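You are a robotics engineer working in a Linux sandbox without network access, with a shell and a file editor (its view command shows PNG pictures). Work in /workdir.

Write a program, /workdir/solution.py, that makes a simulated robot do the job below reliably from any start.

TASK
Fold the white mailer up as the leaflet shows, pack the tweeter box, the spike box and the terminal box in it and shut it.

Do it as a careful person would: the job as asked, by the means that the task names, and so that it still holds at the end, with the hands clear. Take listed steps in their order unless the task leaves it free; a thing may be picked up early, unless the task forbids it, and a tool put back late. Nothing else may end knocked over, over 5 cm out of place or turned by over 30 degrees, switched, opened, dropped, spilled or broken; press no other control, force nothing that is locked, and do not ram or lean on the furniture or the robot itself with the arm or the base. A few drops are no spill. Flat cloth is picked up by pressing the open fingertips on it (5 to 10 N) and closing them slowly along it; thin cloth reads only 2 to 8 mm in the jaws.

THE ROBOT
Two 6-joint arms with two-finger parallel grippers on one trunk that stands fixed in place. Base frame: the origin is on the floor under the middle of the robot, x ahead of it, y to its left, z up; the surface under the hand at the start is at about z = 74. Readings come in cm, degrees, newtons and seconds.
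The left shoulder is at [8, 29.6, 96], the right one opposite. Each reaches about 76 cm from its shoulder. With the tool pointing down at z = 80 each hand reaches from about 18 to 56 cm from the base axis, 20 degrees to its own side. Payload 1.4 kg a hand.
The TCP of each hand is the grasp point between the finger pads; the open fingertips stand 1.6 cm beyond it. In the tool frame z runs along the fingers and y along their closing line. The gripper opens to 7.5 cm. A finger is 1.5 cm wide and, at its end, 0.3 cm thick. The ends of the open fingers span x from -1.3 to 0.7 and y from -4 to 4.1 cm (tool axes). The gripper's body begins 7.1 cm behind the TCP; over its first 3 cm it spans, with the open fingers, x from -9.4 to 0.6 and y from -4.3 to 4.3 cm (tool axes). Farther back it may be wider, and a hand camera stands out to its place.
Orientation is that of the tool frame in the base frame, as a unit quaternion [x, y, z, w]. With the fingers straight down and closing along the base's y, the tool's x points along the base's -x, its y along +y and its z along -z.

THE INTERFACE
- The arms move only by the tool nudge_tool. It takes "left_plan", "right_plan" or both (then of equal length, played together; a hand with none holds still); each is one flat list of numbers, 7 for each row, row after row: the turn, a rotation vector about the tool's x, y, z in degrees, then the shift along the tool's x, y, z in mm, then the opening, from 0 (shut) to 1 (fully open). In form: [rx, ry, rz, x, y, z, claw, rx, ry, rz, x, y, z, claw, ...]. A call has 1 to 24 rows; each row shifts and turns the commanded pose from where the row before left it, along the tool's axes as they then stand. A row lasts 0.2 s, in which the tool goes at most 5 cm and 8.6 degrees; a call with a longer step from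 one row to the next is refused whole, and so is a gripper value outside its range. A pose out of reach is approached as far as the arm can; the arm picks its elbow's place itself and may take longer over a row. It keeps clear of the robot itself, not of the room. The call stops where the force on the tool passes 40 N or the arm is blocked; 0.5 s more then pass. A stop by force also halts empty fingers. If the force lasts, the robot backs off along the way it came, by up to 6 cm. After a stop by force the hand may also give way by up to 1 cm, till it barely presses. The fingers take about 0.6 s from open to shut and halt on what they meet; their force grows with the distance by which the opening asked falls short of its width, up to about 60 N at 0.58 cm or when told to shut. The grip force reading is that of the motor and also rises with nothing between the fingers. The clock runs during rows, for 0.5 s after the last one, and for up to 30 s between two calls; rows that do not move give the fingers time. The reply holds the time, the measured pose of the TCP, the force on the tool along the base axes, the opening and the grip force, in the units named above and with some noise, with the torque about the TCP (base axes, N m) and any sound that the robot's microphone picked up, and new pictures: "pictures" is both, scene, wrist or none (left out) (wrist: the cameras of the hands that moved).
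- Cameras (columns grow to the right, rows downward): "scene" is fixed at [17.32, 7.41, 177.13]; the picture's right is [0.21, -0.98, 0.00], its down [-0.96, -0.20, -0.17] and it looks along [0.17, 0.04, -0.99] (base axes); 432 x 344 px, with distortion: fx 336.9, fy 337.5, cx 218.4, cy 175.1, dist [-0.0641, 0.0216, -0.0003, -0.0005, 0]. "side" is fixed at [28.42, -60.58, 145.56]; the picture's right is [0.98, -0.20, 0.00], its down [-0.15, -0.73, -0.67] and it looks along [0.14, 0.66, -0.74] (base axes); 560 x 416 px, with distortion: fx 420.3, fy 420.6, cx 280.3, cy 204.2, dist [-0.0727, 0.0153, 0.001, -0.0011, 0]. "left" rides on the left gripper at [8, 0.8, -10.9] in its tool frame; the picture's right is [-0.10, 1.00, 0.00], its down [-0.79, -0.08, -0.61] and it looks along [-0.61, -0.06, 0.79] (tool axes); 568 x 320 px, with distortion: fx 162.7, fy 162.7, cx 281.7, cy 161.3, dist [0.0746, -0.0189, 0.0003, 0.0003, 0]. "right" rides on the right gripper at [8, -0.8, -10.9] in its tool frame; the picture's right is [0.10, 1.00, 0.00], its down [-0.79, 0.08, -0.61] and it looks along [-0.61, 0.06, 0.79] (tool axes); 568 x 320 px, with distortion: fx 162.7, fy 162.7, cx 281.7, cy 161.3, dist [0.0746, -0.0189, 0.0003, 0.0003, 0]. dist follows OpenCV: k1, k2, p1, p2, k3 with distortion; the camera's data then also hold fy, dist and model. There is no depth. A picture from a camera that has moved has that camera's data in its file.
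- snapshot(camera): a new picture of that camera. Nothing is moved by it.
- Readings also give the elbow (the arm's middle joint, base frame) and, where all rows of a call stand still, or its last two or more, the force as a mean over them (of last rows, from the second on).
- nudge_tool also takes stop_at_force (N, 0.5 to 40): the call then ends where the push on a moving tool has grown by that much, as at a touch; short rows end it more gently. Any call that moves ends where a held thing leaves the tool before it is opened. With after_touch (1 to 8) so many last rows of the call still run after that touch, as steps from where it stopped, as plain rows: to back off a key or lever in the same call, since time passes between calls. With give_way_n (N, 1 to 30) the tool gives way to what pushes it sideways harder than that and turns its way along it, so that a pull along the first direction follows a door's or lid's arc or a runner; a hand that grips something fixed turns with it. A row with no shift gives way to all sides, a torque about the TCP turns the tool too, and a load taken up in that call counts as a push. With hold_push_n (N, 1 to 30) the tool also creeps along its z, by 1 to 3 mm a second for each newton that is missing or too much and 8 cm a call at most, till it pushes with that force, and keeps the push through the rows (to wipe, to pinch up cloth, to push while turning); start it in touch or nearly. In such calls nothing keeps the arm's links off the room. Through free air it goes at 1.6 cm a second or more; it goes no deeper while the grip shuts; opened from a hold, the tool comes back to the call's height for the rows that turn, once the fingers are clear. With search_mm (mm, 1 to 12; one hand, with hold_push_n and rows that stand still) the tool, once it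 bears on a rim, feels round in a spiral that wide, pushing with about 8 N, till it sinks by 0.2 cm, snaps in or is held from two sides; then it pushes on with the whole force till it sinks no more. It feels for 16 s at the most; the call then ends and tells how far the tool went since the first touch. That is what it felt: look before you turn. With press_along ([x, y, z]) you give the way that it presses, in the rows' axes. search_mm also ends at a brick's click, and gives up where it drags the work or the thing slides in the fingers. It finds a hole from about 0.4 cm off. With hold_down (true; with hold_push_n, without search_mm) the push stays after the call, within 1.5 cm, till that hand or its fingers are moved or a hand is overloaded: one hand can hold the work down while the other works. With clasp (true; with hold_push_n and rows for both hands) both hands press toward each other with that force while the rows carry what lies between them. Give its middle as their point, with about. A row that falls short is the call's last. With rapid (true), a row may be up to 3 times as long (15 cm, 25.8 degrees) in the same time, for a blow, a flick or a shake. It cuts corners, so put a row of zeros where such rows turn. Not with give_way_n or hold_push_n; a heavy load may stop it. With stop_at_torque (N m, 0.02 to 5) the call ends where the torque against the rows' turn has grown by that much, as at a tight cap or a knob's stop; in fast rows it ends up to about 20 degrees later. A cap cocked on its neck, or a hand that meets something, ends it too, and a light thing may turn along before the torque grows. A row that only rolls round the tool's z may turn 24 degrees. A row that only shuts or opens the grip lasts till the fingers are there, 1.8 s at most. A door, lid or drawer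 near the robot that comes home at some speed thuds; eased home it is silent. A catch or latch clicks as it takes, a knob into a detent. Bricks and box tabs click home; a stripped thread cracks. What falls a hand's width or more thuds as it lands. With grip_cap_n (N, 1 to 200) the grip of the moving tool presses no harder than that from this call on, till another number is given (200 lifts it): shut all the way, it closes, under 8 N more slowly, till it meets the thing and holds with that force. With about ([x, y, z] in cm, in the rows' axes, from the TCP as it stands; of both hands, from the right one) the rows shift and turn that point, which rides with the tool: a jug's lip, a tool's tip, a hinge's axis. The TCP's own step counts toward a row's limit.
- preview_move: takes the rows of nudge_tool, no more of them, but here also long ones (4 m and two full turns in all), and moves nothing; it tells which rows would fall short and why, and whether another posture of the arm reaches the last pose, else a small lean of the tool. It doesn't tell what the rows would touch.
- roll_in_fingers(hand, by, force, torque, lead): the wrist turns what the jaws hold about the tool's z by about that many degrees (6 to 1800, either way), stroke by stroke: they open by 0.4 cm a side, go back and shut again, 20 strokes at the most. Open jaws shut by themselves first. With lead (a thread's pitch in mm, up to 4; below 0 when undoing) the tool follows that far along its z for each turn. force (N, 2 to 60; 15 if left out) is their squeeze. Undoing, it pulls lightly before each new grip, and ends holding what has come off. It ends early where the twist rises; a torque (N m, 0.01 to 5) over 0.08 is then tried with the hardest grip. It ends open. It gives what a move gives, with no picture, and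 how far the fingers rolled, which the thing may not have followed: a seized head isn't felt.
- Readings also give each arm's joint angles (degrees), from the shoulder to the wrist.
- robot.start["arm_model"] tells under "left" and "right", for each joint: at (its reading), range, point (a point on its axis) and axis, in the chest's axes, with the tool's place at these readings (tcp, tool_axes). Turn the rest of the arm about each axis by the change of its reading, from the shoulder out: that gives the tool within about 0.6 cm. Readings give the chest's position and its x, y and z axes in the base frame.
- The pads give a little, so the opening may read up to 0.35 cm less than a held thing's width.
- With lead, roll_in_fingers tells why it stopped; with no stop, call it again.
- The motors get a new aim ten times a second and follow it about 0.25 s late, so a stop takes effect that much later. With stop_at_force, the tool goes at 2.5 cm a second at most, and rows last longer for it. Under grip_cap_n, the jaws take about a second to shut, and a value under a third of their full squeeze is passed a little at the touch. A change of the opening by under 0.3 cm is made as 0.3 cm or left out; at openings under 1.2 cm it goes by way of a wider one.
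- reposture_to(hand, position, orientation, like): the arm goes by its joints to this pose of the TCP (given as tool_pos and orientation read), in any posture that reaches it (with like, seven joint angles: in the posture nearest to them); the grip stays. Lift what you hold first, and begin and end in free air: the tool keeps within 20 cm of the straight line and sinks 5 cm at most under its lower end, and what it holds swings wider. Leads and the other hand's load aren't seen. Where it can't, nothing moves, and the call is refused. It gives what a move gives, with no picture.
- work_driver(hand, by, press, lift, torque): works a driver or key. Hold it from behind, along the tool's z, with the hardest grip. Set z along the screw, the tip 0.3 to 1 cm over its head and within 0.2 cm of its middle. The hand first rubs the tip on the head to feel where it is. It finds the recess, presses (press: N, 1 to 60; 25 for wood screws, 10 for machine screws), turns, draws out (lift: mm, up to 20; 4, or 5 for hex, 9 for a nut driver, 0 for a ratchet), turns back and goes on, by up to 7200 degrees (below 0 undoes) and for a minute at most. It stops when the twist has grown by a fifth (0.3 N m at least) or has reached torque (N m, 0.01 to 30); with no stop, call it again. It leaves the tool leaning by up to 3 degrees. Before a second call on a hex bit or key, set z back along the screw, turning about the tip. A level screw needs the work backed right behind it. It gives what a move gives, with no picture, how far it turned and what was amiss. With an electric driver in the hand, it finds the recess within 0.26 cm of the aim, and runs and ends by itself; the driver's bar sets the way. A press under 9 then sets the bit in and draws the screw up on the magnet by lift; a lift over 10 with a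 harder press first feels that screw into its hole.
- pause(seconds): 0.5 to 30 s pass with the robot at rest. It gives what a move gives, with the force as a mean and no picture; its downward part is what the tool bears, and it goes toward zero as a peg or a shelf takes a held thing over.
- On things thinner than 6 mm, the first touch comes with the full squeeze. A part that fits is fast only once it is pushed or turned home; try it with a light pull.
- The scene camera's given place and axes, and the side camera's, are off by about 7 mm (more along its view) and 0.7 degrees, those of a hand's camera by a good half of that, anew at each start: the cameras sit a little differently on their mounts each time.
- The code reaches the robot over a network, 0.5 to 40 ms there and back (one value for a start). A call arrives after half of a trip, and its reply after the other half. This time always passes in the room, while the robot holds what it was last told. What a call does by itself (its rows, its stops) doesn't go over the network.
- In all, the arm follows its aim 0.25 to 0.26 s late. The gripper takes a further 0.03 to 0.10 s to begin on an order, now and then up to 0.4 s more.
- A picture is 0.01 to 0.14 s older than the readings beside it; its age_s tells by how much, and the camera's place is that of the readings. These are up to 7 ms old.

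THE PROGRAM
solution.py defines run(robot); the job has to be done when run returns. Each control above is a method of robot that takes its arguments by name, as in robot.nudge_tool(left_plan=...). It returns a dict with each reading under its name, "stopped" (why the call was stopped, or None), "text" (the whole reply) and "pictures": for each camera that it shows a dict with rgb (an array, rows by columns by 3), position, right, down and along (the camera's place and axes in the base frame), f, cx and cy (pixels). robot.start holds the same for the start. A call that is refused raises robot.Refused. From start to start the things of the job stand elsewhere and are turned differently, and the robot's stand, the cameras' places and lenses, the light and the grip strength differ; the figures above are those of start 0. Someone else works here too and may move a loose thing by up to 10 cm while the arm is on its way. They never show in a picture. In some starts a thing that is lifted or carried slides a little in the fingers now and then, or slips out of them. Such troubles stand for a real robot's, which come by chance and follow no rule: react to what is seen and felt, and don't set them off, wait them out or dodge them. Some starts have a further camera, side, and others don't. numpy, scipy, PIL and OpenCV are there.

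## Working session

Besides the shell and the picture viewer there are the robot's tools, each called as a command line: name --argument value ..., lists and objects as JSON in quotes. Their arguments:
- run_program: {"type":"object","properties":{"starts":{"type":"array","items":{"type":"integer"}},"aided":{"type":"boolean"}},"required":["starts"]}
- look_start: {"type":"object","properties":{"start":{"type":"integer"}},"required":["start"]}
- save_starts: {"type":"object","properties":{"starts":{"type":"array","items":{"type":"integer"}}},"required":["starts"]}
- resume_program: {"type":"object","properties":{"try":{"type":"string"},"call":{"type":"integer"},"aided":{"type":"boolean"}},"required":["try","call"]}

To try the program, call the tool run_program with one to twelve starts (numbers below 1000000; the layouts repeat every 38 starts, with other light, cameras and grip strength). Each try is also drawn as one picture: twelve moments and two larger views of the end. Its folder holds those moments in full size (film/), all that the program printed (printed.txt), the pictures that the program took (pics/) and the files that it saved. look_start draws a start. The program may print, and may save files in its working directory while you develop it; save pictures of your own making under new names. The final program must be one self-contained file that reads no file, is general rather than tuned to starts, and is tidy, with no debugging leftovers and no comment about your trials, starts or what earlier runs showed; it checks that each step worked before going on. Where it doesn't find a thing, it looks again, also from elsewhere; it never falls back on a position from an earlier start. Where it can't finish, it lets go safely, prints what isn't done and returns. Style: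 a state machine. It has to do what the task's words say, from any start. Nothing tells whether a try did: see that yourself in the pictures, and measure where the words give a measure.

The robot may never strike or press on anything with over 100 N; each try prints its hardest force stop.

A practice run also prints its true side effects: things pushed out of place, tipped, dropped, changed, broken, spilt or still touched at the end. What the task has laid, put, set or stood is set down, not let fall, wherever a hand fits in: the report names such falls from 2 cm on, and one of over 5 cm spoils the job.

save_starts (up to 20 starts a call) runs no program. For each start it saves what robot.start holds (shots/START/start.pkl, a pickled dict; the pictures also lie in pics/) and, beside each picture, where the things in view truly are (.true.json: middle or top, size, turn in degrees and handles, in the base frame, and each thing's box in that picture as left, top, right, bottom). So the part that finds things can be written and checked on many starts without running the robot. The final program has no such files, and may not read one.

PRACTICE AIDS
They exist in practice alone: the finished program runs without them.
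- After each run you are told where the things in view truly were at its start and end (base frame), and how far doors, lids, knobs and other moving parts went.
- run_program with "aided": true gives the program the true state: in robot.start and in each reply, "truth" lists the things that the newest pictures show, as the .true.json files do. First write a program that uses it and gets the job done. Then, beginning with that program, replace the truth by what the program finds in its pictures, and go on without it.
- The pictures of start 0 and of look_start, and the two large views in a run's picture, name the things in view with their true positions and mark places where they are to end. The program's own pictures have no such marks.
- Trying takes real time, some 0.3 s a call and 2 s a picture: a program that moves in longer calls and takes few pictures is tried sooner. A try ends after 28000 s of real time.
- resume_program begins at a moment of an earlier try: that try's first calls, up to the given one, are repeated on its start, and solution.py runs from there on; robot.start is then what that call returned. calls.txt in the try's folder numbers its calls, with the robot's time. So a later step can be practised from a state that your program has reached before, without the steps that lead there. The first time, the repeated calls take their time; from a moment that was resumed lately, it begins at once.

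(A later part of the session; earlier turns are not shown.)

```bash
cd /workdir; cat src/kin.py src/mailer.py
```

```text
import math
import numpy as np
import cv2
from scipy.optimize import least_squares
from scipy.spatial.transform import Rotation as Rot

X, Y, Z = np.eye(3)
HANDS = ("left", "right")


def unit(v):
    v = np.asarray(v, float)
    return v / np.linalg.norm(v)


def turn(axis, degrees):
    """Rotation matrix about an axis."""
    return cv2.Rodrigues(unit(axis) * math.radians(degrees))[0]


def rotvec(R):
    return Rot.from_matrix(R).as_rotvec()


def frame(R=None, p=None):
    T = np.eye(4)
    if R is not None:
        T[:3, :3] = R
    if p is not None:
        T[:3, 3] = p
    return T


def inverse(T):
    return frame(T[:3, :3].T, -T[:3, :3].T @ T[:3, 3])


def apply(T, points):
    return np.asarray(points, float) @ T[:3, :3].T + T[:3, 3]


def hinge(point, axis, degrees):
    R = turn(axis, degrees)
    return frame(R, np.asarray(point, float) - R @ np.asarray(point, float))


def twist(x, about=(0, 0, 0)):
    """Small rigid motion: rotation vector x[:3] (radians) about a point, then shift x[3:]."""
    R = cv2.Rodrigues(np.array(x[:3], float))[0]
    return frame(R, np.asarray(about, float) - R @ np.asarray(about, float) + x[3:6])


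def blend(A, B, s):
    R = A[:3, :3] @ cv2.Rodrigues(rotvec(A[:3, :3].T @ B[:3, :3]) * s)[0]
    return frame(R, A[:3, 3] + s * (B[:3, 3] - A[:3, 3]))


def gap(A, B):
    """Distance (cm) and angle (degrees) between two poses."""
    cos = (np.trace(A[:3, :3].T @ B[:3, :3]) - 1) / 2
    return np.linalg.norm(A[:3, 3] - B[:3, 3]), math.degrees(math.acos(max(-1.0, min(1.0, cos))))


def wrap(degrees):
    return (degrees + 180.0) % 360.0 - 180.0


class Kinematics:
    """Forward and inverse kinematics of one arm, from the model that the robot gives."""
    USED = [0, 1, 3, 4, 5, 6]
    HAND = 13
    STIFFNESS = np.array([75.0, 75.0, 75.0, 11.0, 11.0, 11.0])

    def __init__(self, model, chest):
        self.at = np.array(model["at"], float)[self.USED]
        self.range = np.array(model["range"], float)[self.USED]
        self.points = apply(chest, np.array(model["point"])[self.USED])
        self.axes = np.array([unit(a) for a in np.array(model["axis"])[self.USED] @ chest[:3, :3].T])
        tool = Rot.from_matrix(np.array(model["tool_axes"]).T).as_matrix()
        self.tool = chest @ frame(tool, model["tcp"])
        p, a = self.points, self.axes
        wrist = p[5] + a[5] * ((p[4] - p[5]) @ a[5])
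        self.wrist_in_tool = apply(inverse(self.tool), wrist)
        out = np.cross(a[1], Z)
        self.heading = math.degrees(math.atan2(out[1], out[0]))
        self.shoulder_out = (p[1] - p[0]) @ out
        self.lengths, self.slopes = [], []
        for v in (p[2] - p[1], p[3] - p[2], wrist - p[3]):
            self.lengths.append(math.hypot(v @ out, v[2]))
            self.slopes.append(math.degrees(math.atan2(v[2], v @ out)))
        self.swing_sign = 1.0 if a[4] @ out > 0 else -1.0

    def links(self, q):
        """The motion of each link away from the model's own posture."""
        T, out = np.eye(4), []
        for point, axis, change in zip(self.points, self.axes, q - self.at):
            T = T @ hinge(point, axis, change)
            out.append(T)
        return out

    def forward(self, q):
        return self.links(q)[-1] @ self.tool

    def loaded(self, T, force, point):
        """The command under which the soft joints let the tool rest at T while it pushes at a point with a force."""
        q = self.solve(T)[0]
        L = self.links(q)
        torque = [np.cross(link[:3, :3] @ axis, point - apply(link, at)) @ force / 100
                  for link, axis, at in zip(L, self.axes, self.points)]
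        return self.forward(q + np.degrees(torque / self.STIFFNESS)) @ inverse(L[-1] @ self.tool) @ T

    def spheres(self, T):
        """Centres and radii of spheres that roughly fill the hand (the first HAND of them) and the arm."""
        L, p = self.links(self.solve(T)[0]), self.points
        wrist, swing = apply(T, self.wrist_in_tool), apply(L[3], p[4])
        shoulder, elbow, pitch = apply(L[0], p[1]), apply(L[1], p[2]), apply(L[2], p[3])
        parts = [(apply(T, [[0, 0, 0.6], [-1.2, 0, -1.6], [4, 0, -11.8]]), 1.0),
                 (apply(T, [[-2.4, 0, -4], [8.3, 0, -11.3]]), 2.4),
                 (apply(T, [[x, y, -7.2] for x in (-7.2, -4.4, -1.6) for y in (-2.2, 2.2)]), 2.3),
                 (apply(T, [[-4.4, 0, -10.5], [-4.4, 0, -13.5]]), 3.0),
                 (np.linspace(wrist, wrist + 1.45 * (swing - wrist), 3), 4.3), (np.linspace(pitch, swing, 3), 4.5),
                 (np.linspace(elbow, pitch, 8), 3.3), (np.linspace(shoulder, elbow, 7), 4.7)]
        return np.vstack([c for c, _ in parts]), np.concatenate([[r] * len(c) for c, r in parts])

    def solve(self, T):
        """Joint angles for a tool pose and their least margin to a limit (degrees; below 0 out of reach)."""
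        wrist = apply(T, self.wrist_in_tool)
        d = wrist - self.points[0]
        heading = math.atan2(d[1], d[0])
        out = np.array([math.cos(heading), math.sin(heading), 0.0])
        side = np.array([-out[1], out[0], 0.0])
        z = T[:3, 2]
        slope = math.atan2(z[2], z @ out)
        if slope > math.pi / 2:
            slope -= 2 * math.pi
        a, b, c = self.lengths
        r = d @ out - self.shoulder_out - c * math.cos(slope)
        h = wrist[2] - self.points[1][2] - c * math.sin(slope)
        reach = math.hypot(r, h)
        short = max(reach - (a + b), 0.0)
        reach = min(max(reach, 3.0), a + b)
        base = math.atan2(h, r)
        upper = base + math.acos(min(1.0, (a * a + reach * reach - b * b) / (2 * a * reach)))
        fore = base - math.acos(min(1.0, (b * b + reach * reach - a * a) / (2 * b * reach)))
        d1, d2, d3 = (s0 - math.degrees(s) for s0, s in zip(self.slopes, (upper, fore, slope)))
        q = self.at.copy()
        q[0] += wrap(math.degrees(heading) - self.heading) * self.axes[0][2]
        q[1:4] += d1, d2 - d1, d3 - d2
        q[4] = 90.0 + self.swing_sign * math.degrees(math.asin(max(-1.0, min(1.0, z @ side))))
        swing_axis = np.cross(out * math.cos(slope) + Z * math.sin(slope), side)
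        q[5] = math.degrees(math.atan2(-swing_axis @ T[:3, 1], -swing_axis @ T[:3, 0])) * self.swing_sign
        margin = min((q - self.range[:, 0]).min(), (self.range[:, 1] - q).min())
        return q, margin - 5 * short


CARD = 0.3
SIDES = {"left": -1, "right": 1}


def blank_panels():
    """The flat blank, in cm about the middle of its base, y toward the lid: parent, hinge point, way out, outline."""
    def across(half, y0, y1):
        return [(-half, y0), (half, y0), (half, y1), (-half, y1)]

    tuck = [(8.7, 24.66), (8.7, 29.0), (8.45, 30.05), (7.5, 31.03), (6.4, 31.3)]
    panels = {
        "base": (None, None, None, across(10.33, -5.9, 5.9)),
        "front": ("base", (0, -5.9), -Y, across(9.99, -13.15, -5.9)),
        "back": ("base", (0, 5.9), Y, across(9.99, 5.9, 13.22)),
        "lid": ("back", (0, 13.22), Y, across(9.22, 13.22, 24.66)),
        "tuck": ("lid", (0, 24.66), Y, tuck + [(-x, y) for x, y in tuck[::-1]]),
    }
    ear = [(9.99, 6.15), (15.35, 6.15), (15.35, 11.35), (12.8, 12.8), (9.99, 12.95)]
    right = {
        "front ear": ("front", (9.99, -9.6), [(x, -y) for x, y in ear[::-1]]),
        "back ear": ("back", (9.99, 9.6), ear),
        "outer": ("base", (10.33, 0), [(10.33, -6.02), (17.63, -6.02), (17.63, 6.02), (10.33, 6.02)]),
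        "top": ("outer", (17.63, 0), [(17.63, -6.02), (18.31, -5.6), (18.31, 5.6), (17.63, 6.02)]),
        "inner": ("top", (18.31, 0), [(18.31, -5.6), (25.3, -5.3), (25.3, 5.3), (18.31, 5.6)]),
        "wing": ("lid", (9.22, 18.8), [(9.22, 13.5), (10.9, 13.96), (12.2, 14.6), (13.55, 15.8), (15.5, 18.3),
                                      (15.5, 21.7), (9.22, 23.95)]),
    }
    for side, s in SIDES.items():
        for name, (parent, (px, py), outline) in right.items():
            parent = f"{side} {parent}" if parent in right else parent
            panels[f"{side} {name}"] = (parent, (s * px, py), s * X, [(s * x, y) for x, y in outline[::s]])
    return panels


PANELS = blank_panels()
OUTLINES = {name: np.array([(x, y, CARD / 2) for x, y in panel[3]]) for name, panel in PANELS.items()}
CORNERS = np.vstack(list(OUTLINES.values()))


def panel_frames(folds):
    """For fold angles (degrees, 0 flat), the motion that takes each panel from the flat blank to its place."""
    frames = {}
    for name, (parent, point, out, _) in PANELS.items():
        if parent is None:
            frames[name] = np.eye(4)
        elif folds.get(name):
            frames[name] = frames[parent] @ hinge((*point, CARD / 2), np.cross(out, Z), folds[name])
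        else:
            frames[name] = frames[parent]
    return frames


def depth_inside(outline, points):
    """How far points lie inside a convex outline (below 0 outside)."""
    a = outline[:, :2]
    edge = np.roll(a, -1, 0) - a
    inward = np.c_[-edge[:, 1], edge[:, 0]] / np.linalg.norm(edge, axis=1)[:, None]
    return (np.asarray(points)[..., :2] @ inward.T - (a * inward).sum(1)).min(-1)
```

```bash
cd /workdir; cat src/rig.py src/calib.py
```

```text
JAWS = 7.5
TIP = 1.6


class Trouble(Exception):
    """A step that did not work."""


def aimed(z, x):
    """Tool orientation with the fingers along z and the camera's side toward x."""
    z = unit(z)
    x = unit(np.asarray(x, float) - z * (z @ np.asarray(x, float)))
    return np.column_stack([x, np.cross(z, x), z])


def tip_at(point, R, corner=(0.0, 0.0)):
    """Tool pose that puts a point of the fingers' end (x, y in the tool) at a place."""
    return frame(R, np.asarray(point, float) - R @ [corner[0], corner[1], TIP])


def standing(point, R):
    """Tool pose in which the shut fingers stand on a level surface at a place."""
    return tip_at(point, R, (0.6 if R[2, 0] < -0.02 else -0.8 if R[2, 0] > 0.02 else 0.0,
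                             -0.3 * np.clip(R[2, 1] / 0.02, -1, 1)))


def shifted(T, x=0.0, y=0.0, z=0.0):
    return frame(T[:3, :3], T[:3, 3] + [x, y, z])


def leaning(toward, degrees):
    """Direction of fingers that point down and, by so many degrees, toward a level direction."""
    return unit(toward) * math.sin(math.radians(degrees)) - Z * math.cos(math.radians(degrees))


class Arm:
    def __init__(self, name, start, chest):
        self.name = name
        self.kin = Kinematics(start["arm_model"][name], chest)
        self.errors = ArmErrors(self.kin)
        self.note(start)
        self.aim = self.reading
        self.claw = min(1.0, self.opening / JAWS)

    def note(self, reply):
        if self.name + "_tool_pos" in reply:
            self.reading = frame(Rot.from_quat(reply[self.name + "_orientation"]).as_matrix(), reply[self.name + "_tool_pos"])
            self.force = np.array(reply[self.name + "_force"], float)
            self.opening = reply[self.name + "_opening"]

    def margin(self, T):
        return self.kin.solve(T)[1]

    def body_clearance(self, T):
        """How far hand and wrist keep from the robot's plate and from the arm's own foot."""
        centres, radii = (a[:self.kin.HAND + 6] for a in self.kin.spheres(T))
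        foot = self.kin.points[0]
        plate = np.maximum(centres[:, 0] - foot[0] - 10.0, centres[:, 2] - foot[2] + 5.0)
        return (np.minimum(plate, np.linalg.norm((centres - foot)[:, :2], axis=1) - 7.0) - radii).min()

    def outward(self, point):
        """The level direction from the arm's foot to a place."""
        return unit((np.asarray(point, float) - self.kin.points[0]) * [1, 1, 0])


class Rig:
    """Moves the arms. Poses are true ones, given in the frame `self.work`; a number in a way sets the opening (cm)."""
    ROWS = 24

    def __init__(self, robot):
        self.robot = robot
        chest = frame(np.array(robot.start["chest axes"], float).T, robot.start["chest position"])
        self.arms = {hand: Arm(hand, robot.start, chest) for hand in HANDS}
        self.work = np.eye(4)

    def call(self, control, **arguments):
        reply = getattr(self.robot, control)(**arguments)
        for arm in self.arms.values():
            arm.note(reply)
        return reply

    def pose(self, hand):
        arm = self.arms[hand]
        return inverse(self.work) @ arm.errors.true(arm.reading)

    def aim(self, hand):
        arm = self.arms[hand]
        return inverse(self.work) @ arm.errors.true(arm.aim)

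    def tip(self, hand):
        return apply(self.pose(hand), [0, 0, TIP])

    def force(self, hand):
        return self.work[:3, :3].T @ self.arms[hand].force

    def as_read(self, hand, T):
        return self.arms[hand].errors.read(self.work @ T)

    def pushing(self, hand, T, force, corner=(0.0, 0.0)):
        """The aim that makes the fingers' end, or another point of the tool, push with a force (N) at T."""
        T = self.work @ T
        aim = self.arms[hand].kin.loaded(T, self.work[:3, :3] @ force, apply(T, [*corner, TIP][:3]))
        return inverse(self.work) @ aim

    def arms_gap(self, left, right):
        (a, ra), (b, rb) = (self.arms[hand].kin.spheres(self.work @ T) for hand, T in zip(HANDS, (left, right)))
        return (np.linalg.norm(a[:, None] - b, axis=2) - ra[:, None] - rb).min()

    def rows(self, hand, way, step, swing):
        """Cuts a way into rows of aim and claw. A pair of pose and opening changes both together."""
        arm = self.arms[hand]
        T, claw, out = arm.aim, arm.claw, []
        for item in way if isinstance(way, list) else [way]:
            goal, opening = item if isinstance(item, tuple) else (item, None) if np.ndim(item) else (None, item)
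            T1 = T if goal is None else self.as_read(hand, goal)
            claw1 = claw if opening is None else min(1.0, max(0.0, opening / JAWS))
            distance, angle = gap(T, T1)
            n = max(1, math.ceil(distance / step), math.ceil(angle / swing))
            out += [(blend(T, T1, k / n), claw + (claw1 - claw) * k / n) for k in range(1, n + 1)]
            T, claw = T1, claw1
        return out

    def play(self, plans, **options):
        """Sends rows; the reply of the last call comes back."""
        count = max(len(plan) for plan in plans.values())
        for first in range(0, count, self.ROWS):
            arguments = dict(options)
            for hand, plan in plans.items():
                arm, numbers = self.arms[hand], []
                for k in range(first, min(count, first + self.ROWS)):
                    T, arm.claw = plan[min(k, len(plan) - 1)]
                    D = inverse(arm.aim) @ T
                    numbers += [*np.degrees(rotvec(D[:3, :3])), *(10 * D[:3, 3]), arm.claw]
                    arm.aim = T
                arguments[hand + "_plan"] = [float(v) for v in numbers]
            reply = self.call("nudge_tool", **arguments)
            for hand, arm in self.arms.items():
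                if reply["stopped"] or f"{hand} hand out of reach" in reply["text"]:
                    arm.aim = arm.reading
            if reply["stopped"]:
                break
        return reply

    def move(self, ways, step=3.0, swing=7.0, **options):
        return self.play({hand: self.rows(hand, way, step, swing) for hand, way in ways.items()}, **options)

    def swing_rows(self, hand, goals, opening):
        """Rows through free air that go evenly in the joints from pose to pose."""
        arm = self.arms[hand]
        T, fine = arm.aim, []
        for goal in goals:
            T1 = self.as_read(hand, goal)
            q0, q1 = arm.kin.solve(T)[0], arm.kin.solve(T1)[0]
            rest0, rest1 = inverse(arm.kin.forward(q0)) @ T, inverse(arm.kin.forward(q1)) @ T1
            n = max(2, math.ceil(np.abs(q1 - q0).max() / 1.5))
            for k in range(1, n + 1):
                P = arm.kin.forward(q0 + (q1 - q0) * k / n) @ blend(rest0, rest1, k / n)
                P[2, 3] = max(P[2, 3], T[2, 3] + (T1[2, 3] - T[2, 3]) * k / n - 0.5)
                fine.append(P)
            T = T1
        poses, last = [], arm.aim
        for P, following in zip(fine, fine[1:]):
            distance, angle = gap(last, following)
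            if distance > 4.2 or angle > 8.4:
                poses.append(P)
                last = P
        claw = arm.claw if opening is None else min(1.0, opening / JAWS)
        return [(P, claw) for P in poses + [T]]

    def travel(self, goals, opening=None):
        """Takes the hands through free air by way of the given poses."""
        for hand in goals:
            arm = self.arms[hand]
            if gap(arm.aim, arm.reading)[0] > 1.2:
                arm.aim = frame(arm.aim[:3, :3], arm.reading[:3, 3])
        reply = self.play({hand: self.swing_rows(hand, way if isinstance(way, list) else [way], opening)
                           for hand, way in goals.items()})
        if reply["stopped"]:
            raise Trouble("an arm met something on its way")
        return reply

    def settle(self, hand, T, tries=2, within=0.1, axes=(1, 1, 1)):
        """Makes up for what the soft arm falls short of a place."""
        for _ in range(tries):
            miss = (T[:3, 3] - self.pose(hand)[:3, 3]) * axes
            if np.linalg.norm(miss) < within:
                break
            self.move({hand: shifted(self.aim(hand), *miss)})

    def touch(self, hand, depth, force=4.0):
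        """Lowers a hand till it meets something; tells whether it did."""
        reply = self.move({hand: shifted(self.aim(hand), z=-depth)}, step=0.2, stop_at_force=force)
        return bool(reply["stopped"])

    def hold_down(self, hand, force):
        down = self.pose(hand)[:3, :3].T @ -Z
        arm = self.arms[hand]
        self.play({hand: [(arm.aim, arm.claw)] * 8}, hold_push_n=force, hold_down=True, press_along=[float(v) for v in down])


class ArmErrors:
    """Where the tool truly is for given motor readings: joint offsets, mount, sag and play, learnt from pictures."""
    MASSES = (1.47, 0.98, 0.47, 0.37, 0.7)
    OFFSET, SHIFT, TILT, SAG, PLAY = slice(0, 6), slice(6, 9), slice(9, 11), slice(11, 15), slice(15, 17)
    CAMERA = slice(17, 23)
    MEAN = np.array([0.0] * 11 + [0.04, 0.12, 0.35, 0.5] + [0.12, 0.15] + [0.0] * 6)
    SPREAD = np.array([2.0] * 6 + [1.2] * 3 + [0.7] * 2 + [0.04, 0.06, 0.25, 0.4] + [0.1] * 2 + [0.3] * 3 + [0.3] * 3)

    def __init__(self, kin):
        self.kin = kin
        self.x = self.MEAN.copy()
        self.views = []

    def load(self, q):
        """Gravity's torque on the four lifting joints, about its usual value (N m)."""
        kin, L = self.kin, self.kin.links(q)
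        p = kin.points
        centres = np.array([apply(L[1], (p[1] + p[2]) / 2), apply(L[2], (p[2] + p[3]) / 2), apply(L[3], p[4]),
                            apply(L[4], p[5]), apply(L[5] @ kin.tool, [-4.4, 0, -9])])
        out = np.zeros(4)
        for j in range(1, 5):
            lever = np.array(self.MASSES[j - 1:]) @ (centres[j - 1:] - apply(L[j], p[j]))
            axis = L[j][:3, :3] @ kin.axes[j]
            out[j - 1] = 0.0981 * (lever[0] * axis[1] - lever[1] * axis[0])
        return out - [9.0, 4.8, 0.0, 0.0]

    def predict(self, x, q, load):
        q = q + x[self.OFFSET]
        q[1:5] += x[self.SAG] * load
        q[3:5] += x[self.PLAY] * np.tanh(load[2:] / 0.1)
        mount = twist(np.r_[np.radians(x[self.TILT]), 0, x[self.SHIFT]], self.kin.points[0])
        return mount @ self.kin.forward(q)

    def true(self, read):
        """The true tool pose for a pose as read."""
        q = self.kin.solve(read)[0]
        return self.predict(self.x, q, self.load(q)) @ inverse(self.kin.forward(q)) @ read

    def read(self, true):
        """The reading at which the tool truly has this pose."""
        read = true
        for _ in range(3):
            read = read @ inverse(self.true(read)) @ true
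        return read

    def mounted(self, x, camera_in_tool):
        c = x[self.CAMERA]
        return camera_in_tool @ twist(np.r_[np.radians(c[:3]), c[3:]])

    def camera(self, read, camera_as_read):
        return self.true(read) @ self.mounted(self.x, inverse(read) @ camera_as_read)

    def add_view(self, read, camera_as_read, camera_true):
        q = self.kin.solve(read)[0]
        self.views.append((q, self.load(q), inverse(self.kin.forward(q)) @ read,
                           inverse(read) @ camera_as_read, camera_true))

    def misfit(self, x):
        out = []
        for q, load, rest, camera_in_tool, seen in self.views:
            tool = self.predict(x, q, load) @ rest
            D = inverse(tool) @ seen @ inverse(self.mounted(x, camera_in_tool))
            out.append(np.r_[D[:3, 3] / 0.07, np.degrees(cv2.Rodrigues(D[:3, :3])[0].ravel()) / 0.15])
        return np.array(out)

    def fit(self):
        self.x = least_squares(lambda x: np.r_[self.misfit(x).ravel(), (x - self.MEAN) / self.SPREAD],
                               self.x, loss="soft_l1", f_scale=2.0, max_nfev=12).x
```

```bash
cd /workdir; cat exp/dev.py exp/lib.py exp/h.py
```

```text
import pickle, os, sys, re, json
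np.set_printoptions(precision=2, suppress=True, linewidth=170)
SHORT = lambda n: n[13:].replace(' wall top', ' top').replace('lid wing', 'wing').replace(' wall', '').replace(' flap', '')
class DevRig(Rig):
    n = 0; truth = (); t = 0
    def call(s, control, **a):
        r = Rig.call(s, control, **a); s.n += 1; s.t = r.get('time_s', s.t)
        if r.get('truth'): s.truth = r['truth']
        if not MOCK and 'left_torque' in r:
            with open('log.pkl', 'ab') as f: pickle.dump(dict(n=s.n, work=s.work, claws={h: A.claw for h, A in s.arms.items()}, control=control, opts={k: v for k, v in a.items() if not k.endswith('_plan')}, stopped=r['stopped'], **{h: (A.aim, A.reading, A.force, np.array(r[h + '_torque']), h + '_plan' in a) for h, A in s.arms.items()}), f)
        for l in r['text'].split('\n'):
            if (not re.match(r"(time_s|stops so|chest|(left|right)(_| joints allow))", l) or "click" in l) and 'as much as was asked' not in l and control == 'nudge_tool': print('  >>%d' % s.n, l[:200])
        return r
    def play(s, plans, **o):
        for h, p in plans.items():
            m = min((s.arms[h].margin(T), k) for k, (T, g) in enumerate(p))
            if m[0] < 0: print('  !! margin', h, m, s.arms[h].kin.solve(p[m[1]][0])[0]); assert m[0] > -3
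        if MOCK:
            n = max(len(p) for p in plans.values()); W = inverse(s.work)
            P = {h: [plans[h][min(k, len(plans[h]) - 1)][0] if h in plans else s.arms[h].aim for k in range(n)] for h in HANDS}
            m = min(s.arms_gap(W @ a, W @ b) for a, b in zip(P['left'], P['right']))
            if m < .5: print('  !! arms gap %.1f' % m, 'call', s.n + 1)
            for h in plans:
                m = min(s.arms[h].body_clearance(T) for T in P[h])
                if m < .5: print('  !! body %.1f' % m, h, 'call', s.n + 1)
        return Rig.play(s, plans, **o)
    def __getstate__(s): return {k: v for k, v in s.__dict__.items() if k != 'robot'}
    def show(s, tag, h): print(' ', tag, h[0], 'tip', s.tip(h), 'aim', apply(s.aim(h), [0, 0, TIP]), 'F', s.force(h).round(1), 'g', s.arms[h].opening)
    def see(s, tag='', cam='scene', relocate=False):
        r = s.call('snapshot', camera=cam); T = {SHORT(t['name']): t for t in s.truth if t['name'].startswith('white mailer')}
        old = getattr(s, 'shown', {}); s.folds = {n: t['now'] for n, t in T.items() if 'now' in t}; new = {n: a for n, a in s.folds.items() if abs(a - old.get(n, 0)) > .9}; s.shown = {**old, **new}
        M = truth_pose(T); D = inverse(s.work) @ M
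        print('#%d t=%.0f %s' % (s.n, s.t, tag), ' '.join('%s=%.0f' % (n.replace('left ', 'L').replace('right ', 'R').replace(' ear', 'E'), a) for n, a in sorted(new.items())), 'd', D[:2, 3].round(1), '%.0f' % math.degrees(math.atan2(D[1, 0], D[0, 0])), 'tilt %s' % T['']['tilt'] if T[''].get('tilt') else '')
        if relocate and not (MOCK and s.n > 1): s.work = M
        return s.folds
def truth_pose(T):
    A = [(0, 0)]; B = [T['']['centre'][:2]]
    for n in ('front', 'back', 'left outer', 'right outer'):
        if n in T: A.append(PANELS[n][1]); B.append(T[n]['pivot'][:2])
    A = np.array(A, float); B = np.array(B); a = A - A.mean(0); c = B - B.mean(0)
    th = np.degrees(np.arctan2((a[:, 0] * c[:, 1] - a[:, 1] * c[:, 0]).sum(), (a * c).sum())) if len(A) > 2 else T['']['yaw']
    R = turn(Z, th); return frame(R, np.r_[B.mean(0) - R[:2, :2] @ A.mean(0), 74])
def dev_rig(robot, st=28, name=None):
    if name:
        g = DevRig.__new__(DevRig); d = pickle.load(open(f'/workdir/tmp/ck_{name}.pkl', 'rb')); arms = d.pop('arms'); g.__dict__.update(d)
        s0 = pickle.load(open(f'/workdir/shots/{st}/start.pkl', 'rb')); g.robot = robot; g.arms = {}
        for h in HANDS:
            g.arms[h] = Arm(h, s0, frame(None, [0, 0, 96])); x, rest = arms[h]; g.arms[h].errors.x = x; g.arms[h].__dict__.update(rest)
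            if MOCK: robot.T[h] = g.arms[h].aim.copy(); robot.r.pop(h + '_tool_pos', 0)
        return g
    g = DevRig(robot)
    for h, x in pickle.load(open(f'/workdir/tmp/x{st}.pkl', 'rb')).items(): g.arms[h].errors.x = x
    return g
def checkpoint(g, name):
    d = g.__getstate__(); d['arms'] = {h: (a.errors.x, {k: v for k, v in a.__dict__.items() if k not in ('kin', 'errors')}) for h, a in g.arms.items()}
    pickle.dump(d, open(f'ck_{name}.pkl', 'wb')); print('CHECKPOINT', name, 'call', g.n)
def cs(a): return math.cos(math.radians(a)), math.sin(math.radians(a))
MOCK = 'mock' in sys.argv[0]
def resume_rig(robot, run, n, st=28):
    import glob
    g = dev_rig(robot, st, 'A'); f = open(glob.glob(f'/workdir/runs/{run}*/log.pkl')[0], 'rb')
    while True:
        try: e = pickle.load(f)
        except EOFError: break
        if e['n'] > n: break
        d = e
    g.n = n; g.work = d.get('work', g.work)
    for h, A in g.arms.items():
        A.aim, A.reading, A.force = d[h][:3]
        if d['stopped']: A.aim = A.reading
        if not MOCK: A.note(robot.start)
        A.claw = d['claws'][h] if 'claws' in d else min(1, A.opening / JAWS)
        if MOCK: robot.T[h] = A.aim.copy()
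    return g
def panel_gap(folds, centres, radii):
    out = {}
    for n, F in panel_frames(folds).items():
        p = apply(inverse(F), centres); d = np.hypot(np.maximum(0, -depth_inside(OUTLINES[n], p)), p[:, 2] - CARD / 2) - radii - CARD / 2
        out[n] = (d.min(), int(d.argmin()))
    return out
def check(g, tag, folds, hands=HANDS, T=None):
    if not MOCK: return
    for h in hands:
        c, r = g.arms[h].kin.spheres(g.work @ (g.aim(h) if T is None else T)); c = apply(inverse(g.work), c); r = r.copy(); r[:2] = -9
        bad = {n: '%.1f@%d' % v for n, v in panel_gap(folds, c, r).items() if v[0] < .3}
        if bad: print('  !! touch', tag, h, bad)
def hand_points(w, hand):
    P, tag = [], []
    for d in np.arange(0, 7.2, .7):
        for x in np.linspace(np.interp(d, [0, 5.3, 7.1], [-.8, -6, -8.3]), .5, 2 + int(d)):
            for t in (0, .5, 1):
                for sg in (-1, 1): P.append((x, sg * (w / 2 + t * min(.3 + .6 * d, 2.6)), TIP - d)); tag.append('tip' if d < 1.5 else 'finger')
    def box(name, *r):
        for p in np.stack(np.meshgrid(*[np.linspace(a, b, int((b - a) / 1.1) + 2) for a, b in r]), -1).reshape(-1, 3): P.append(p); tag.append(name)
    cy = .8 if hand == 'left' else -.8
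    box('plate', (-9.4, .6), (-4.5, 4.5), (-8.5, -6.5)); box('body', (-7.4, -1.4), (-3, 3), (-15, -9)); box('cam', (6.3, 10.3), (cy - 2.1, cy + 2.1), (-13.5, -9.8)); box('stalk', (-1, 6), (cy - .5, cy + .5), (-12.3, -11.3))
    return np.array(P, float), np.array(tag)
NOFF = MOCK and len(sys.argv) > 2
if NOFF: DevRig.pushing = lambda s, h, T, *a, **k: T
DevRig.folds_now = {}; DevRig.skip = ()
def expect(g, skip=(), **folds):
    g.folds_now = {**g.folds_now, **{k.replace('_', ' '): v for k, v in folds.items()}}; g.skip = skip
def scan(g, plans):
    F = panel_frames(g.folds_now); bad = {}
    for h, plan in plans.items():
        for k, (A, claw) in enumerate(plan):
            T = inverse(g.work) @ g.arms[h].errors.true(A); P, tag = hand_points(claw * JAWS, h); c, r = g.arms[h].kin.spheres(g.work @ T); c = apply(inverse(g.work), c[13:]); r = r[13:]
            P = np.vstack([apply(T, P), c]); tag = np.r_[tag, ['arm'] * len(c)]; rad = np.r_[np.zeros(len(P) - len(c)), r]; m = tag != 'tip'; P, tag, rad = P[m], tag[m], rad[m]
            for n in list(F) + ['table']:
                if any(w in n for w in g.skip): continue
                if n == 'table': d = P[:, 2] - rad
                else: p = apply(inverse(F[n]), P); d = np.hypot(np.maximum(0, -depth_inside(OUTLINES[n], p)), p[:, 2] - CARD / 2) - rad - CARD / 2
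                i = d.argmin()
                if d[i] < (.6 if n != 'base' and n != 'table' else .3) and d[i] < bad.get((h, n), (9,))[0]: bad[h, n] = (d[i], tag[i], k)
    if bad: print('  !! near call', g.n + 1, '; '.join('%s %s-%s %.1f row %d' % (h[0], v[1], n, v[0], v[2]) for (h, n), v in bad.items()))
_play = DevRig.play
def _scan_play(s, plans, **o):
    if NOFF: scan(s, plans)
    return _play(s, plans, **o)
DevRig.play = _scan_play
def outward(g, hand, point): return g.work[:3, :3].T @ g.arms[hand].outward(apply(g.work, [point[0], point[1], 0]))
def hold(g, hand, point, force=22, R=None, side=(0, 0, 0)):
    out = outward(g, hand, point)
    T = standing([*point, CARD], aimed(leaning(out, 11), -out) if R is None else R)
    g.travel({hand: shifted(T, z=4)}, 0)
    g.move({hand: shifted(T, z=.8)}, step=1.5); g.settle(hand, shifted(T, z=.8), 1, .3)
    miss = g.aim(hand)[:3, 3] - g.pose(hand)[:3, 3]
    g.move({hand: [shifted(T, *miss * [1, 1, 0]), shifted(g.pushing(hand, T, -Z * force + side), *miss * [1, 1, 0])]}, step=.6); g.show('hold', hand)
def lift_off(g, hand, dz=6):
    P = g.pose(hand); g.move({hand: [P, shifted(P, z=dz)]}, step=2)
class Crease:
    def __init__(s, point, out, length): s.point = np.array([*point, CARD / 2]); s.out = np.array(out, float); s.length = length
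    def along(s, a): return s.out * cs(a)[0] + Z * cs(a)[1]
    def ahead(s, a): return -s.out * cs(a)[1] + Z * cs(a)[0]
    def at(s, a, r, off=0): return s.point + s.along(a) * r + s.ahead(a) * off
def angle_of(c, p):
    v = p - c.point; return math.degrees(math.atan2(v[2], v @ c.out)), math.hypot(v[2], v @ c.out)
def pry(g, hand, c, x, press, lift, top, tilt=13, give=0, w=7.5, da=5, debug=False):
    R = lambda a: aimed(leaning(-c.out, tilt - give * a), x); corner = (0, np.sign(R(0)[:, 1] @ c.out) * w / 2)
    P = lambda a, more=0: tip_at(c.at(a, c.length + more, -.1), R(a), corner)
    g.travel({hand: shifted(P(0, 1.2), z=4)}, w)
    g.move({hand: shifted(P(0, 1.2), z=1)}, step=1.5); g.settle(hand, shifted(P(0, 1.2), z=1), 1, .2)
    miss = g.aim(hand)[:3, 3] - g.pose(hand)[:3, 3]; miss[2] = min(0, miss[2])
    g.move({hand: [shifted(P(0, 1.2), *miss - Z * .5), shifted(g.pushing(hand, P(0, -.5), -c.out * max(press, 7) - Z * 2, corner), *miss)]}, step=.5)
    off = apply(g.pose(hand), [*corner, TIP]) - c.at(0, c.length, -.1)
    if MOCK: off *= 0
    print('  in', off, g.force(hand))
    way = [shifted(g.pushing(hand, P(a), -c.along(a) * press + c.ahead(a) * (min(1.2, a - 2) + lift * min(1, a / 16)), corner), *off) for a in np.arange(0, top + 1, da)]
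    for W in way if debug else [way]:
        g.move({hand: W}, step=.7)
        a, r = angle_of(c, apply(g.pose(hand), [*corner, TIP]) - off)
        if debug: g.see('angle %.1f r %.2f %s' % (a, r, g.force(hand)), cam=hand)
    print('  pried %.1f r %.2f' % (a, r), g.force(hand))
    return off[2], a
def rolled(g, h, T, limit=114):
    q = g.arms[h].kin.solve(g.as_read(h, T))[0][5]; more = q - np.clip(q, -limit, limit)
    if not more: return T
    A, B = (T @ hinge([0, 0, TIP], Z, k * more) for k in (1, -1))
    return min(A, B, key=lambda T: abs(g.arms[h].kin.solve(g.as_read(h, T))[0][5]))
def level_pose(x, y, yaw): return frame(turn(Z, yaw), [x, y, 74.0])
OTHER = {'left': 'right', 'right': 'left'}; HAND = {-1: 'left', 1: 'right'}
def let_go(g, h, c, a, d=2):
    here = g.pose(h); g.move({h: [here, shifted(here, *c.along(a) * d)]}, step=1.2)
def front_pry(g, n):
    k, h = HAND[n], HAND[-n]; c = Crease((3 * n, -5.9), -Y, 7.25)
    g.travel({h: standing([3 * n, -15, 6], aimed(-Z, n * X))}, 0)
    hold(g, k, (3 * n, 3.5), 27, aimed(leaning(-Y - .2 * n * X, 28), n * X), side=-Y * 5)
    dz, a = pry(g, h, c, n * X, 13, 3.2, 45); let_go(g, h, c, a, 1.5); lift_off(g, k, 4)
    return dz
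def back_pry(g, n):
    h, k = HAND[n], HAND[-n]
    g.travel({h: standing([3 * n, 28, 10], aimed(-Z, n * X))})
    hold(g, k, (3 * n, -2.8), 25, aimed(leaning(Y, 38), n * X), side=Y * 4)
    c = Crease((3 * n, 12.6), Y, 18.7)
    dz, a = pry(g, h, c, n * X, 10, 1.1, 40, give=.5); let_go(g, h, c, a, 2.5); g.see('rel', cam=h)
    return dz
def back(g, n, dz, stage=0):
    h = HAND[n]; c = Crease((3 * n, 5.9), Y, 7.3)
    tilt = lambda a: np.interp(a, [0, 30, 60, 90, 160], [50, 64, 66, 55, 30])
    P = lambda a, r=5.5: shifted(tip_at(c.at(a, r, -.3), aimed(leaning(-Y, tilt(a)), n * X)), z=dz)
    W = lambda a: g.pushing(h, P(a), c.ahead(a) * np.interp(a, [60, 80, 130, 150, 160], [1.5, 3.5, 5, 18, 24]))
    Q = lambda y, z, t: shifted(tip_at([3 * n, y, z], aimed(leaning(-Y, t), n * X)), z=dz)
    if stage < 1:
        g.move({h: [(P(8, 29), 0), P(2.5, 27), P(3, 23.5)]}, step=1.5)
        g.move({h: [P(a, 22.5) for a in range(10, 111, 10)] + [P(a, 21) for a in range(95, 49, -15)] + [Q(22, 8, 64), Q(17, 4, 66)]}, step=3.5)
        g.move({h: [Q(10.8, 2.7, 66), P(45, 5.2), P(58, 5.2)]}, step=1.5)
    g.move({h: [W(a) for a in range(70, 161, 10)]}, step=1.2); g.call('pause', seconds=4); g.see('at %.0f r %.1f %s' % (*angle_of(c, g.tip(h)), g.force(h)), cam='side')
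    g.move({h: [P(a) for a in range(150, 69, -20)] + [shifted(P(70), y=7)]}, step=2); g.see('back', cam=h)
def front(g, n, dz, stage=0):
    k, h = HAND[n], HAND[-n]; c = Crease((3 * n, -5.9), -Y, 7.25); x = n * X
    tilt = lambda a: np.interp(a, [0, 90, 160], [52, 58, 42])
    P = lambda a, r=5.3: shifted(tip_at(c.at(a, r, -.3), aimed(leaning(Y, tilt(a)), x)), z=dz)
    W = lambda a: g.pushing(h, P(a), c.ahead(a) * np.interp(a, [130, 150, 160], [3.5, 16, 20]))
    if stage < 1:
        lift_off(g, h, 4)
        g.travel({h: [shifted(P(8, 9), z=4), P(8, 9)], k: [standing([10 * n, 20, 12], aimed(leaning(-Y, 50), x)), standing([14 * n, 16, 23], aimed(leaning(-x - Y, 35), x)), standing([14 * n, 3, 23], aimed(leaning(-x, 20), x)), standing([4 * n, .5, 14], aimed(-Z, x))]}, 0)
        hold(g, k, (3 * n, 2.5), 20, aimed(leaning(-Y, 3), x), side=-Y * 3); g.see('held', cam=k)
    g.settle(h, P(8, 9), 1); g.move({h: P(9, 5.6)}, step=1.2)
    g.move({h: [W(a) for a in range(20, 141, 10)]}, step=1.2)
    here = g.pose(k); g.move({k: [here, shifted(here, z=6), shifted(here, y=1, z=16)]}, step=2.5)
    g.move({h: [W(150), W(162)]}, step=1); g.call('pause', seconds=3); g.see('over %.0f r %.1f %s' % (*angle_of(c, g.tip(h) - Z * dz), g.force(h)), cam='side')
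    g.move({h: [P(a) for a in range(150, 69, -20)] + [shifted(P(70), y=-5)]}, step=2); g.see('front')
def swing(g, n):
    h, k, x = HAND[n], HAND[-n], n * X; G = tip_at([5 * n, -5.9, 5.0], aimed(leaning(-x, 15), x))
    g.travel({k: [standing([3 * n, -22, 12], aimed(leaning(Y, 30), x)), standing([6 * n, -26, 20], aimed(-Z, x))], h: [shifted(G, y=4, z=8), shifted(G, z=4)]}, 4.5)
    g.move({h: G}, step=1.5); g.settle(h, G, 1, .2); g.move({h: 0}); g.show('grip', h)
    M, goal = g.work, level_pose(37, 0, -90); A = g.aim(h)
    g.move({h: [inverse(M) @ blend(M, goal, (1 - cs(180 * s)[0]) / 2) @ A for s in np.linspace(0, 1, 21)[1:]]}, step=2.5, swing=8)
    g.work = goal; g.move({h: 4.5}); lift_off(g, h, 5); g.see('B', relocate=True)
def hold_base(g, s, force=22, come=True):
    k = HAND[-s]; R = aimed(leaning(s * X, 20), -s * X)
    if come: g.travel({k: [standing([-s * 16, -3, 15], aimed(leaning(s * X, 10), -s * X - Y)), standing([-s * 6, 0, 11], R)]}, 0)
    hold(g, k, (-s * 6, 0), force, R, side=s * X * 3)
def ear(g, s, e, dz=0, top=155, debug=False):
    h = HAND[s]; hinge_at = np.array([s * 9.99, e * 6.0, 0]); z = 1.9
    along = lambda a: s * X * cs(a)[0] - e * Y * cs(a)[1]; ahead = lambda a: -s * X * cs(a)[1] - e * Y * cs(a)[0]
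    R = aimed(leaning(-s * X, 45), Z); at = lambda p: rolled(g, h, tip_at(p + Z * (z + dz), R))
    P = lambda a: at(hinge_at + along(a) * 4.3 - ahead(a) * .4)
    S = at(np.array([s * 12.5, e * 12, 0]))
    g.travel({h: [shifted(S, x=s * 5.5, z=1.5)]}, 0); g.move({h: S}, step=2); g.settle(h, S, 1, .2, (0, 0, 1)); check(g, 'ear', dict(back=90, lid=-12, front=90), [h])
    miss = (g.aim(h)[2, 3] - g.pose(h)[2, 3]) * .5
    W = lambda a: shifted(g.pushing(h, P(a), ahead(a) * 2), z=miss)
    for A in ([range(-45, 1, 15), range(15, 46, 15), range(60, 91, 15), range(105, 136, 15), range(145, top + 1, 10)] if debug else [list(range(-45, top, 15)) + [top]]):
        g.move({h: [W(a) for a in A]}, step=1.2); check(g, 'ear', dict(back=90, lid=-12, front=90), [h])
        if debug: g.see('%s %s' % (g.tip(h), g.force(h)), cam=h)
    g.call('pause', seconds=2)
    g.move({h: [P(a) for a in range(top - 20, 59, -25)] + [shifted(P(60), x=s * 6)]}, step=2); g.see('ear')
def side_pry(g, s):
    h = HAND[s]; c = Crease((s * 17.3, 0), s * X, 7.9)
    g.travel({h: standing([s * 24, 0, 8], aimed(leaning(-s * X, 13), -Y))})
    dz, a = pry(g, h, c, -Y, 8, 1.9, 45, give=.2); let_go(g, h, c, a); g.see('rel', cam=h)
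    return dz
```

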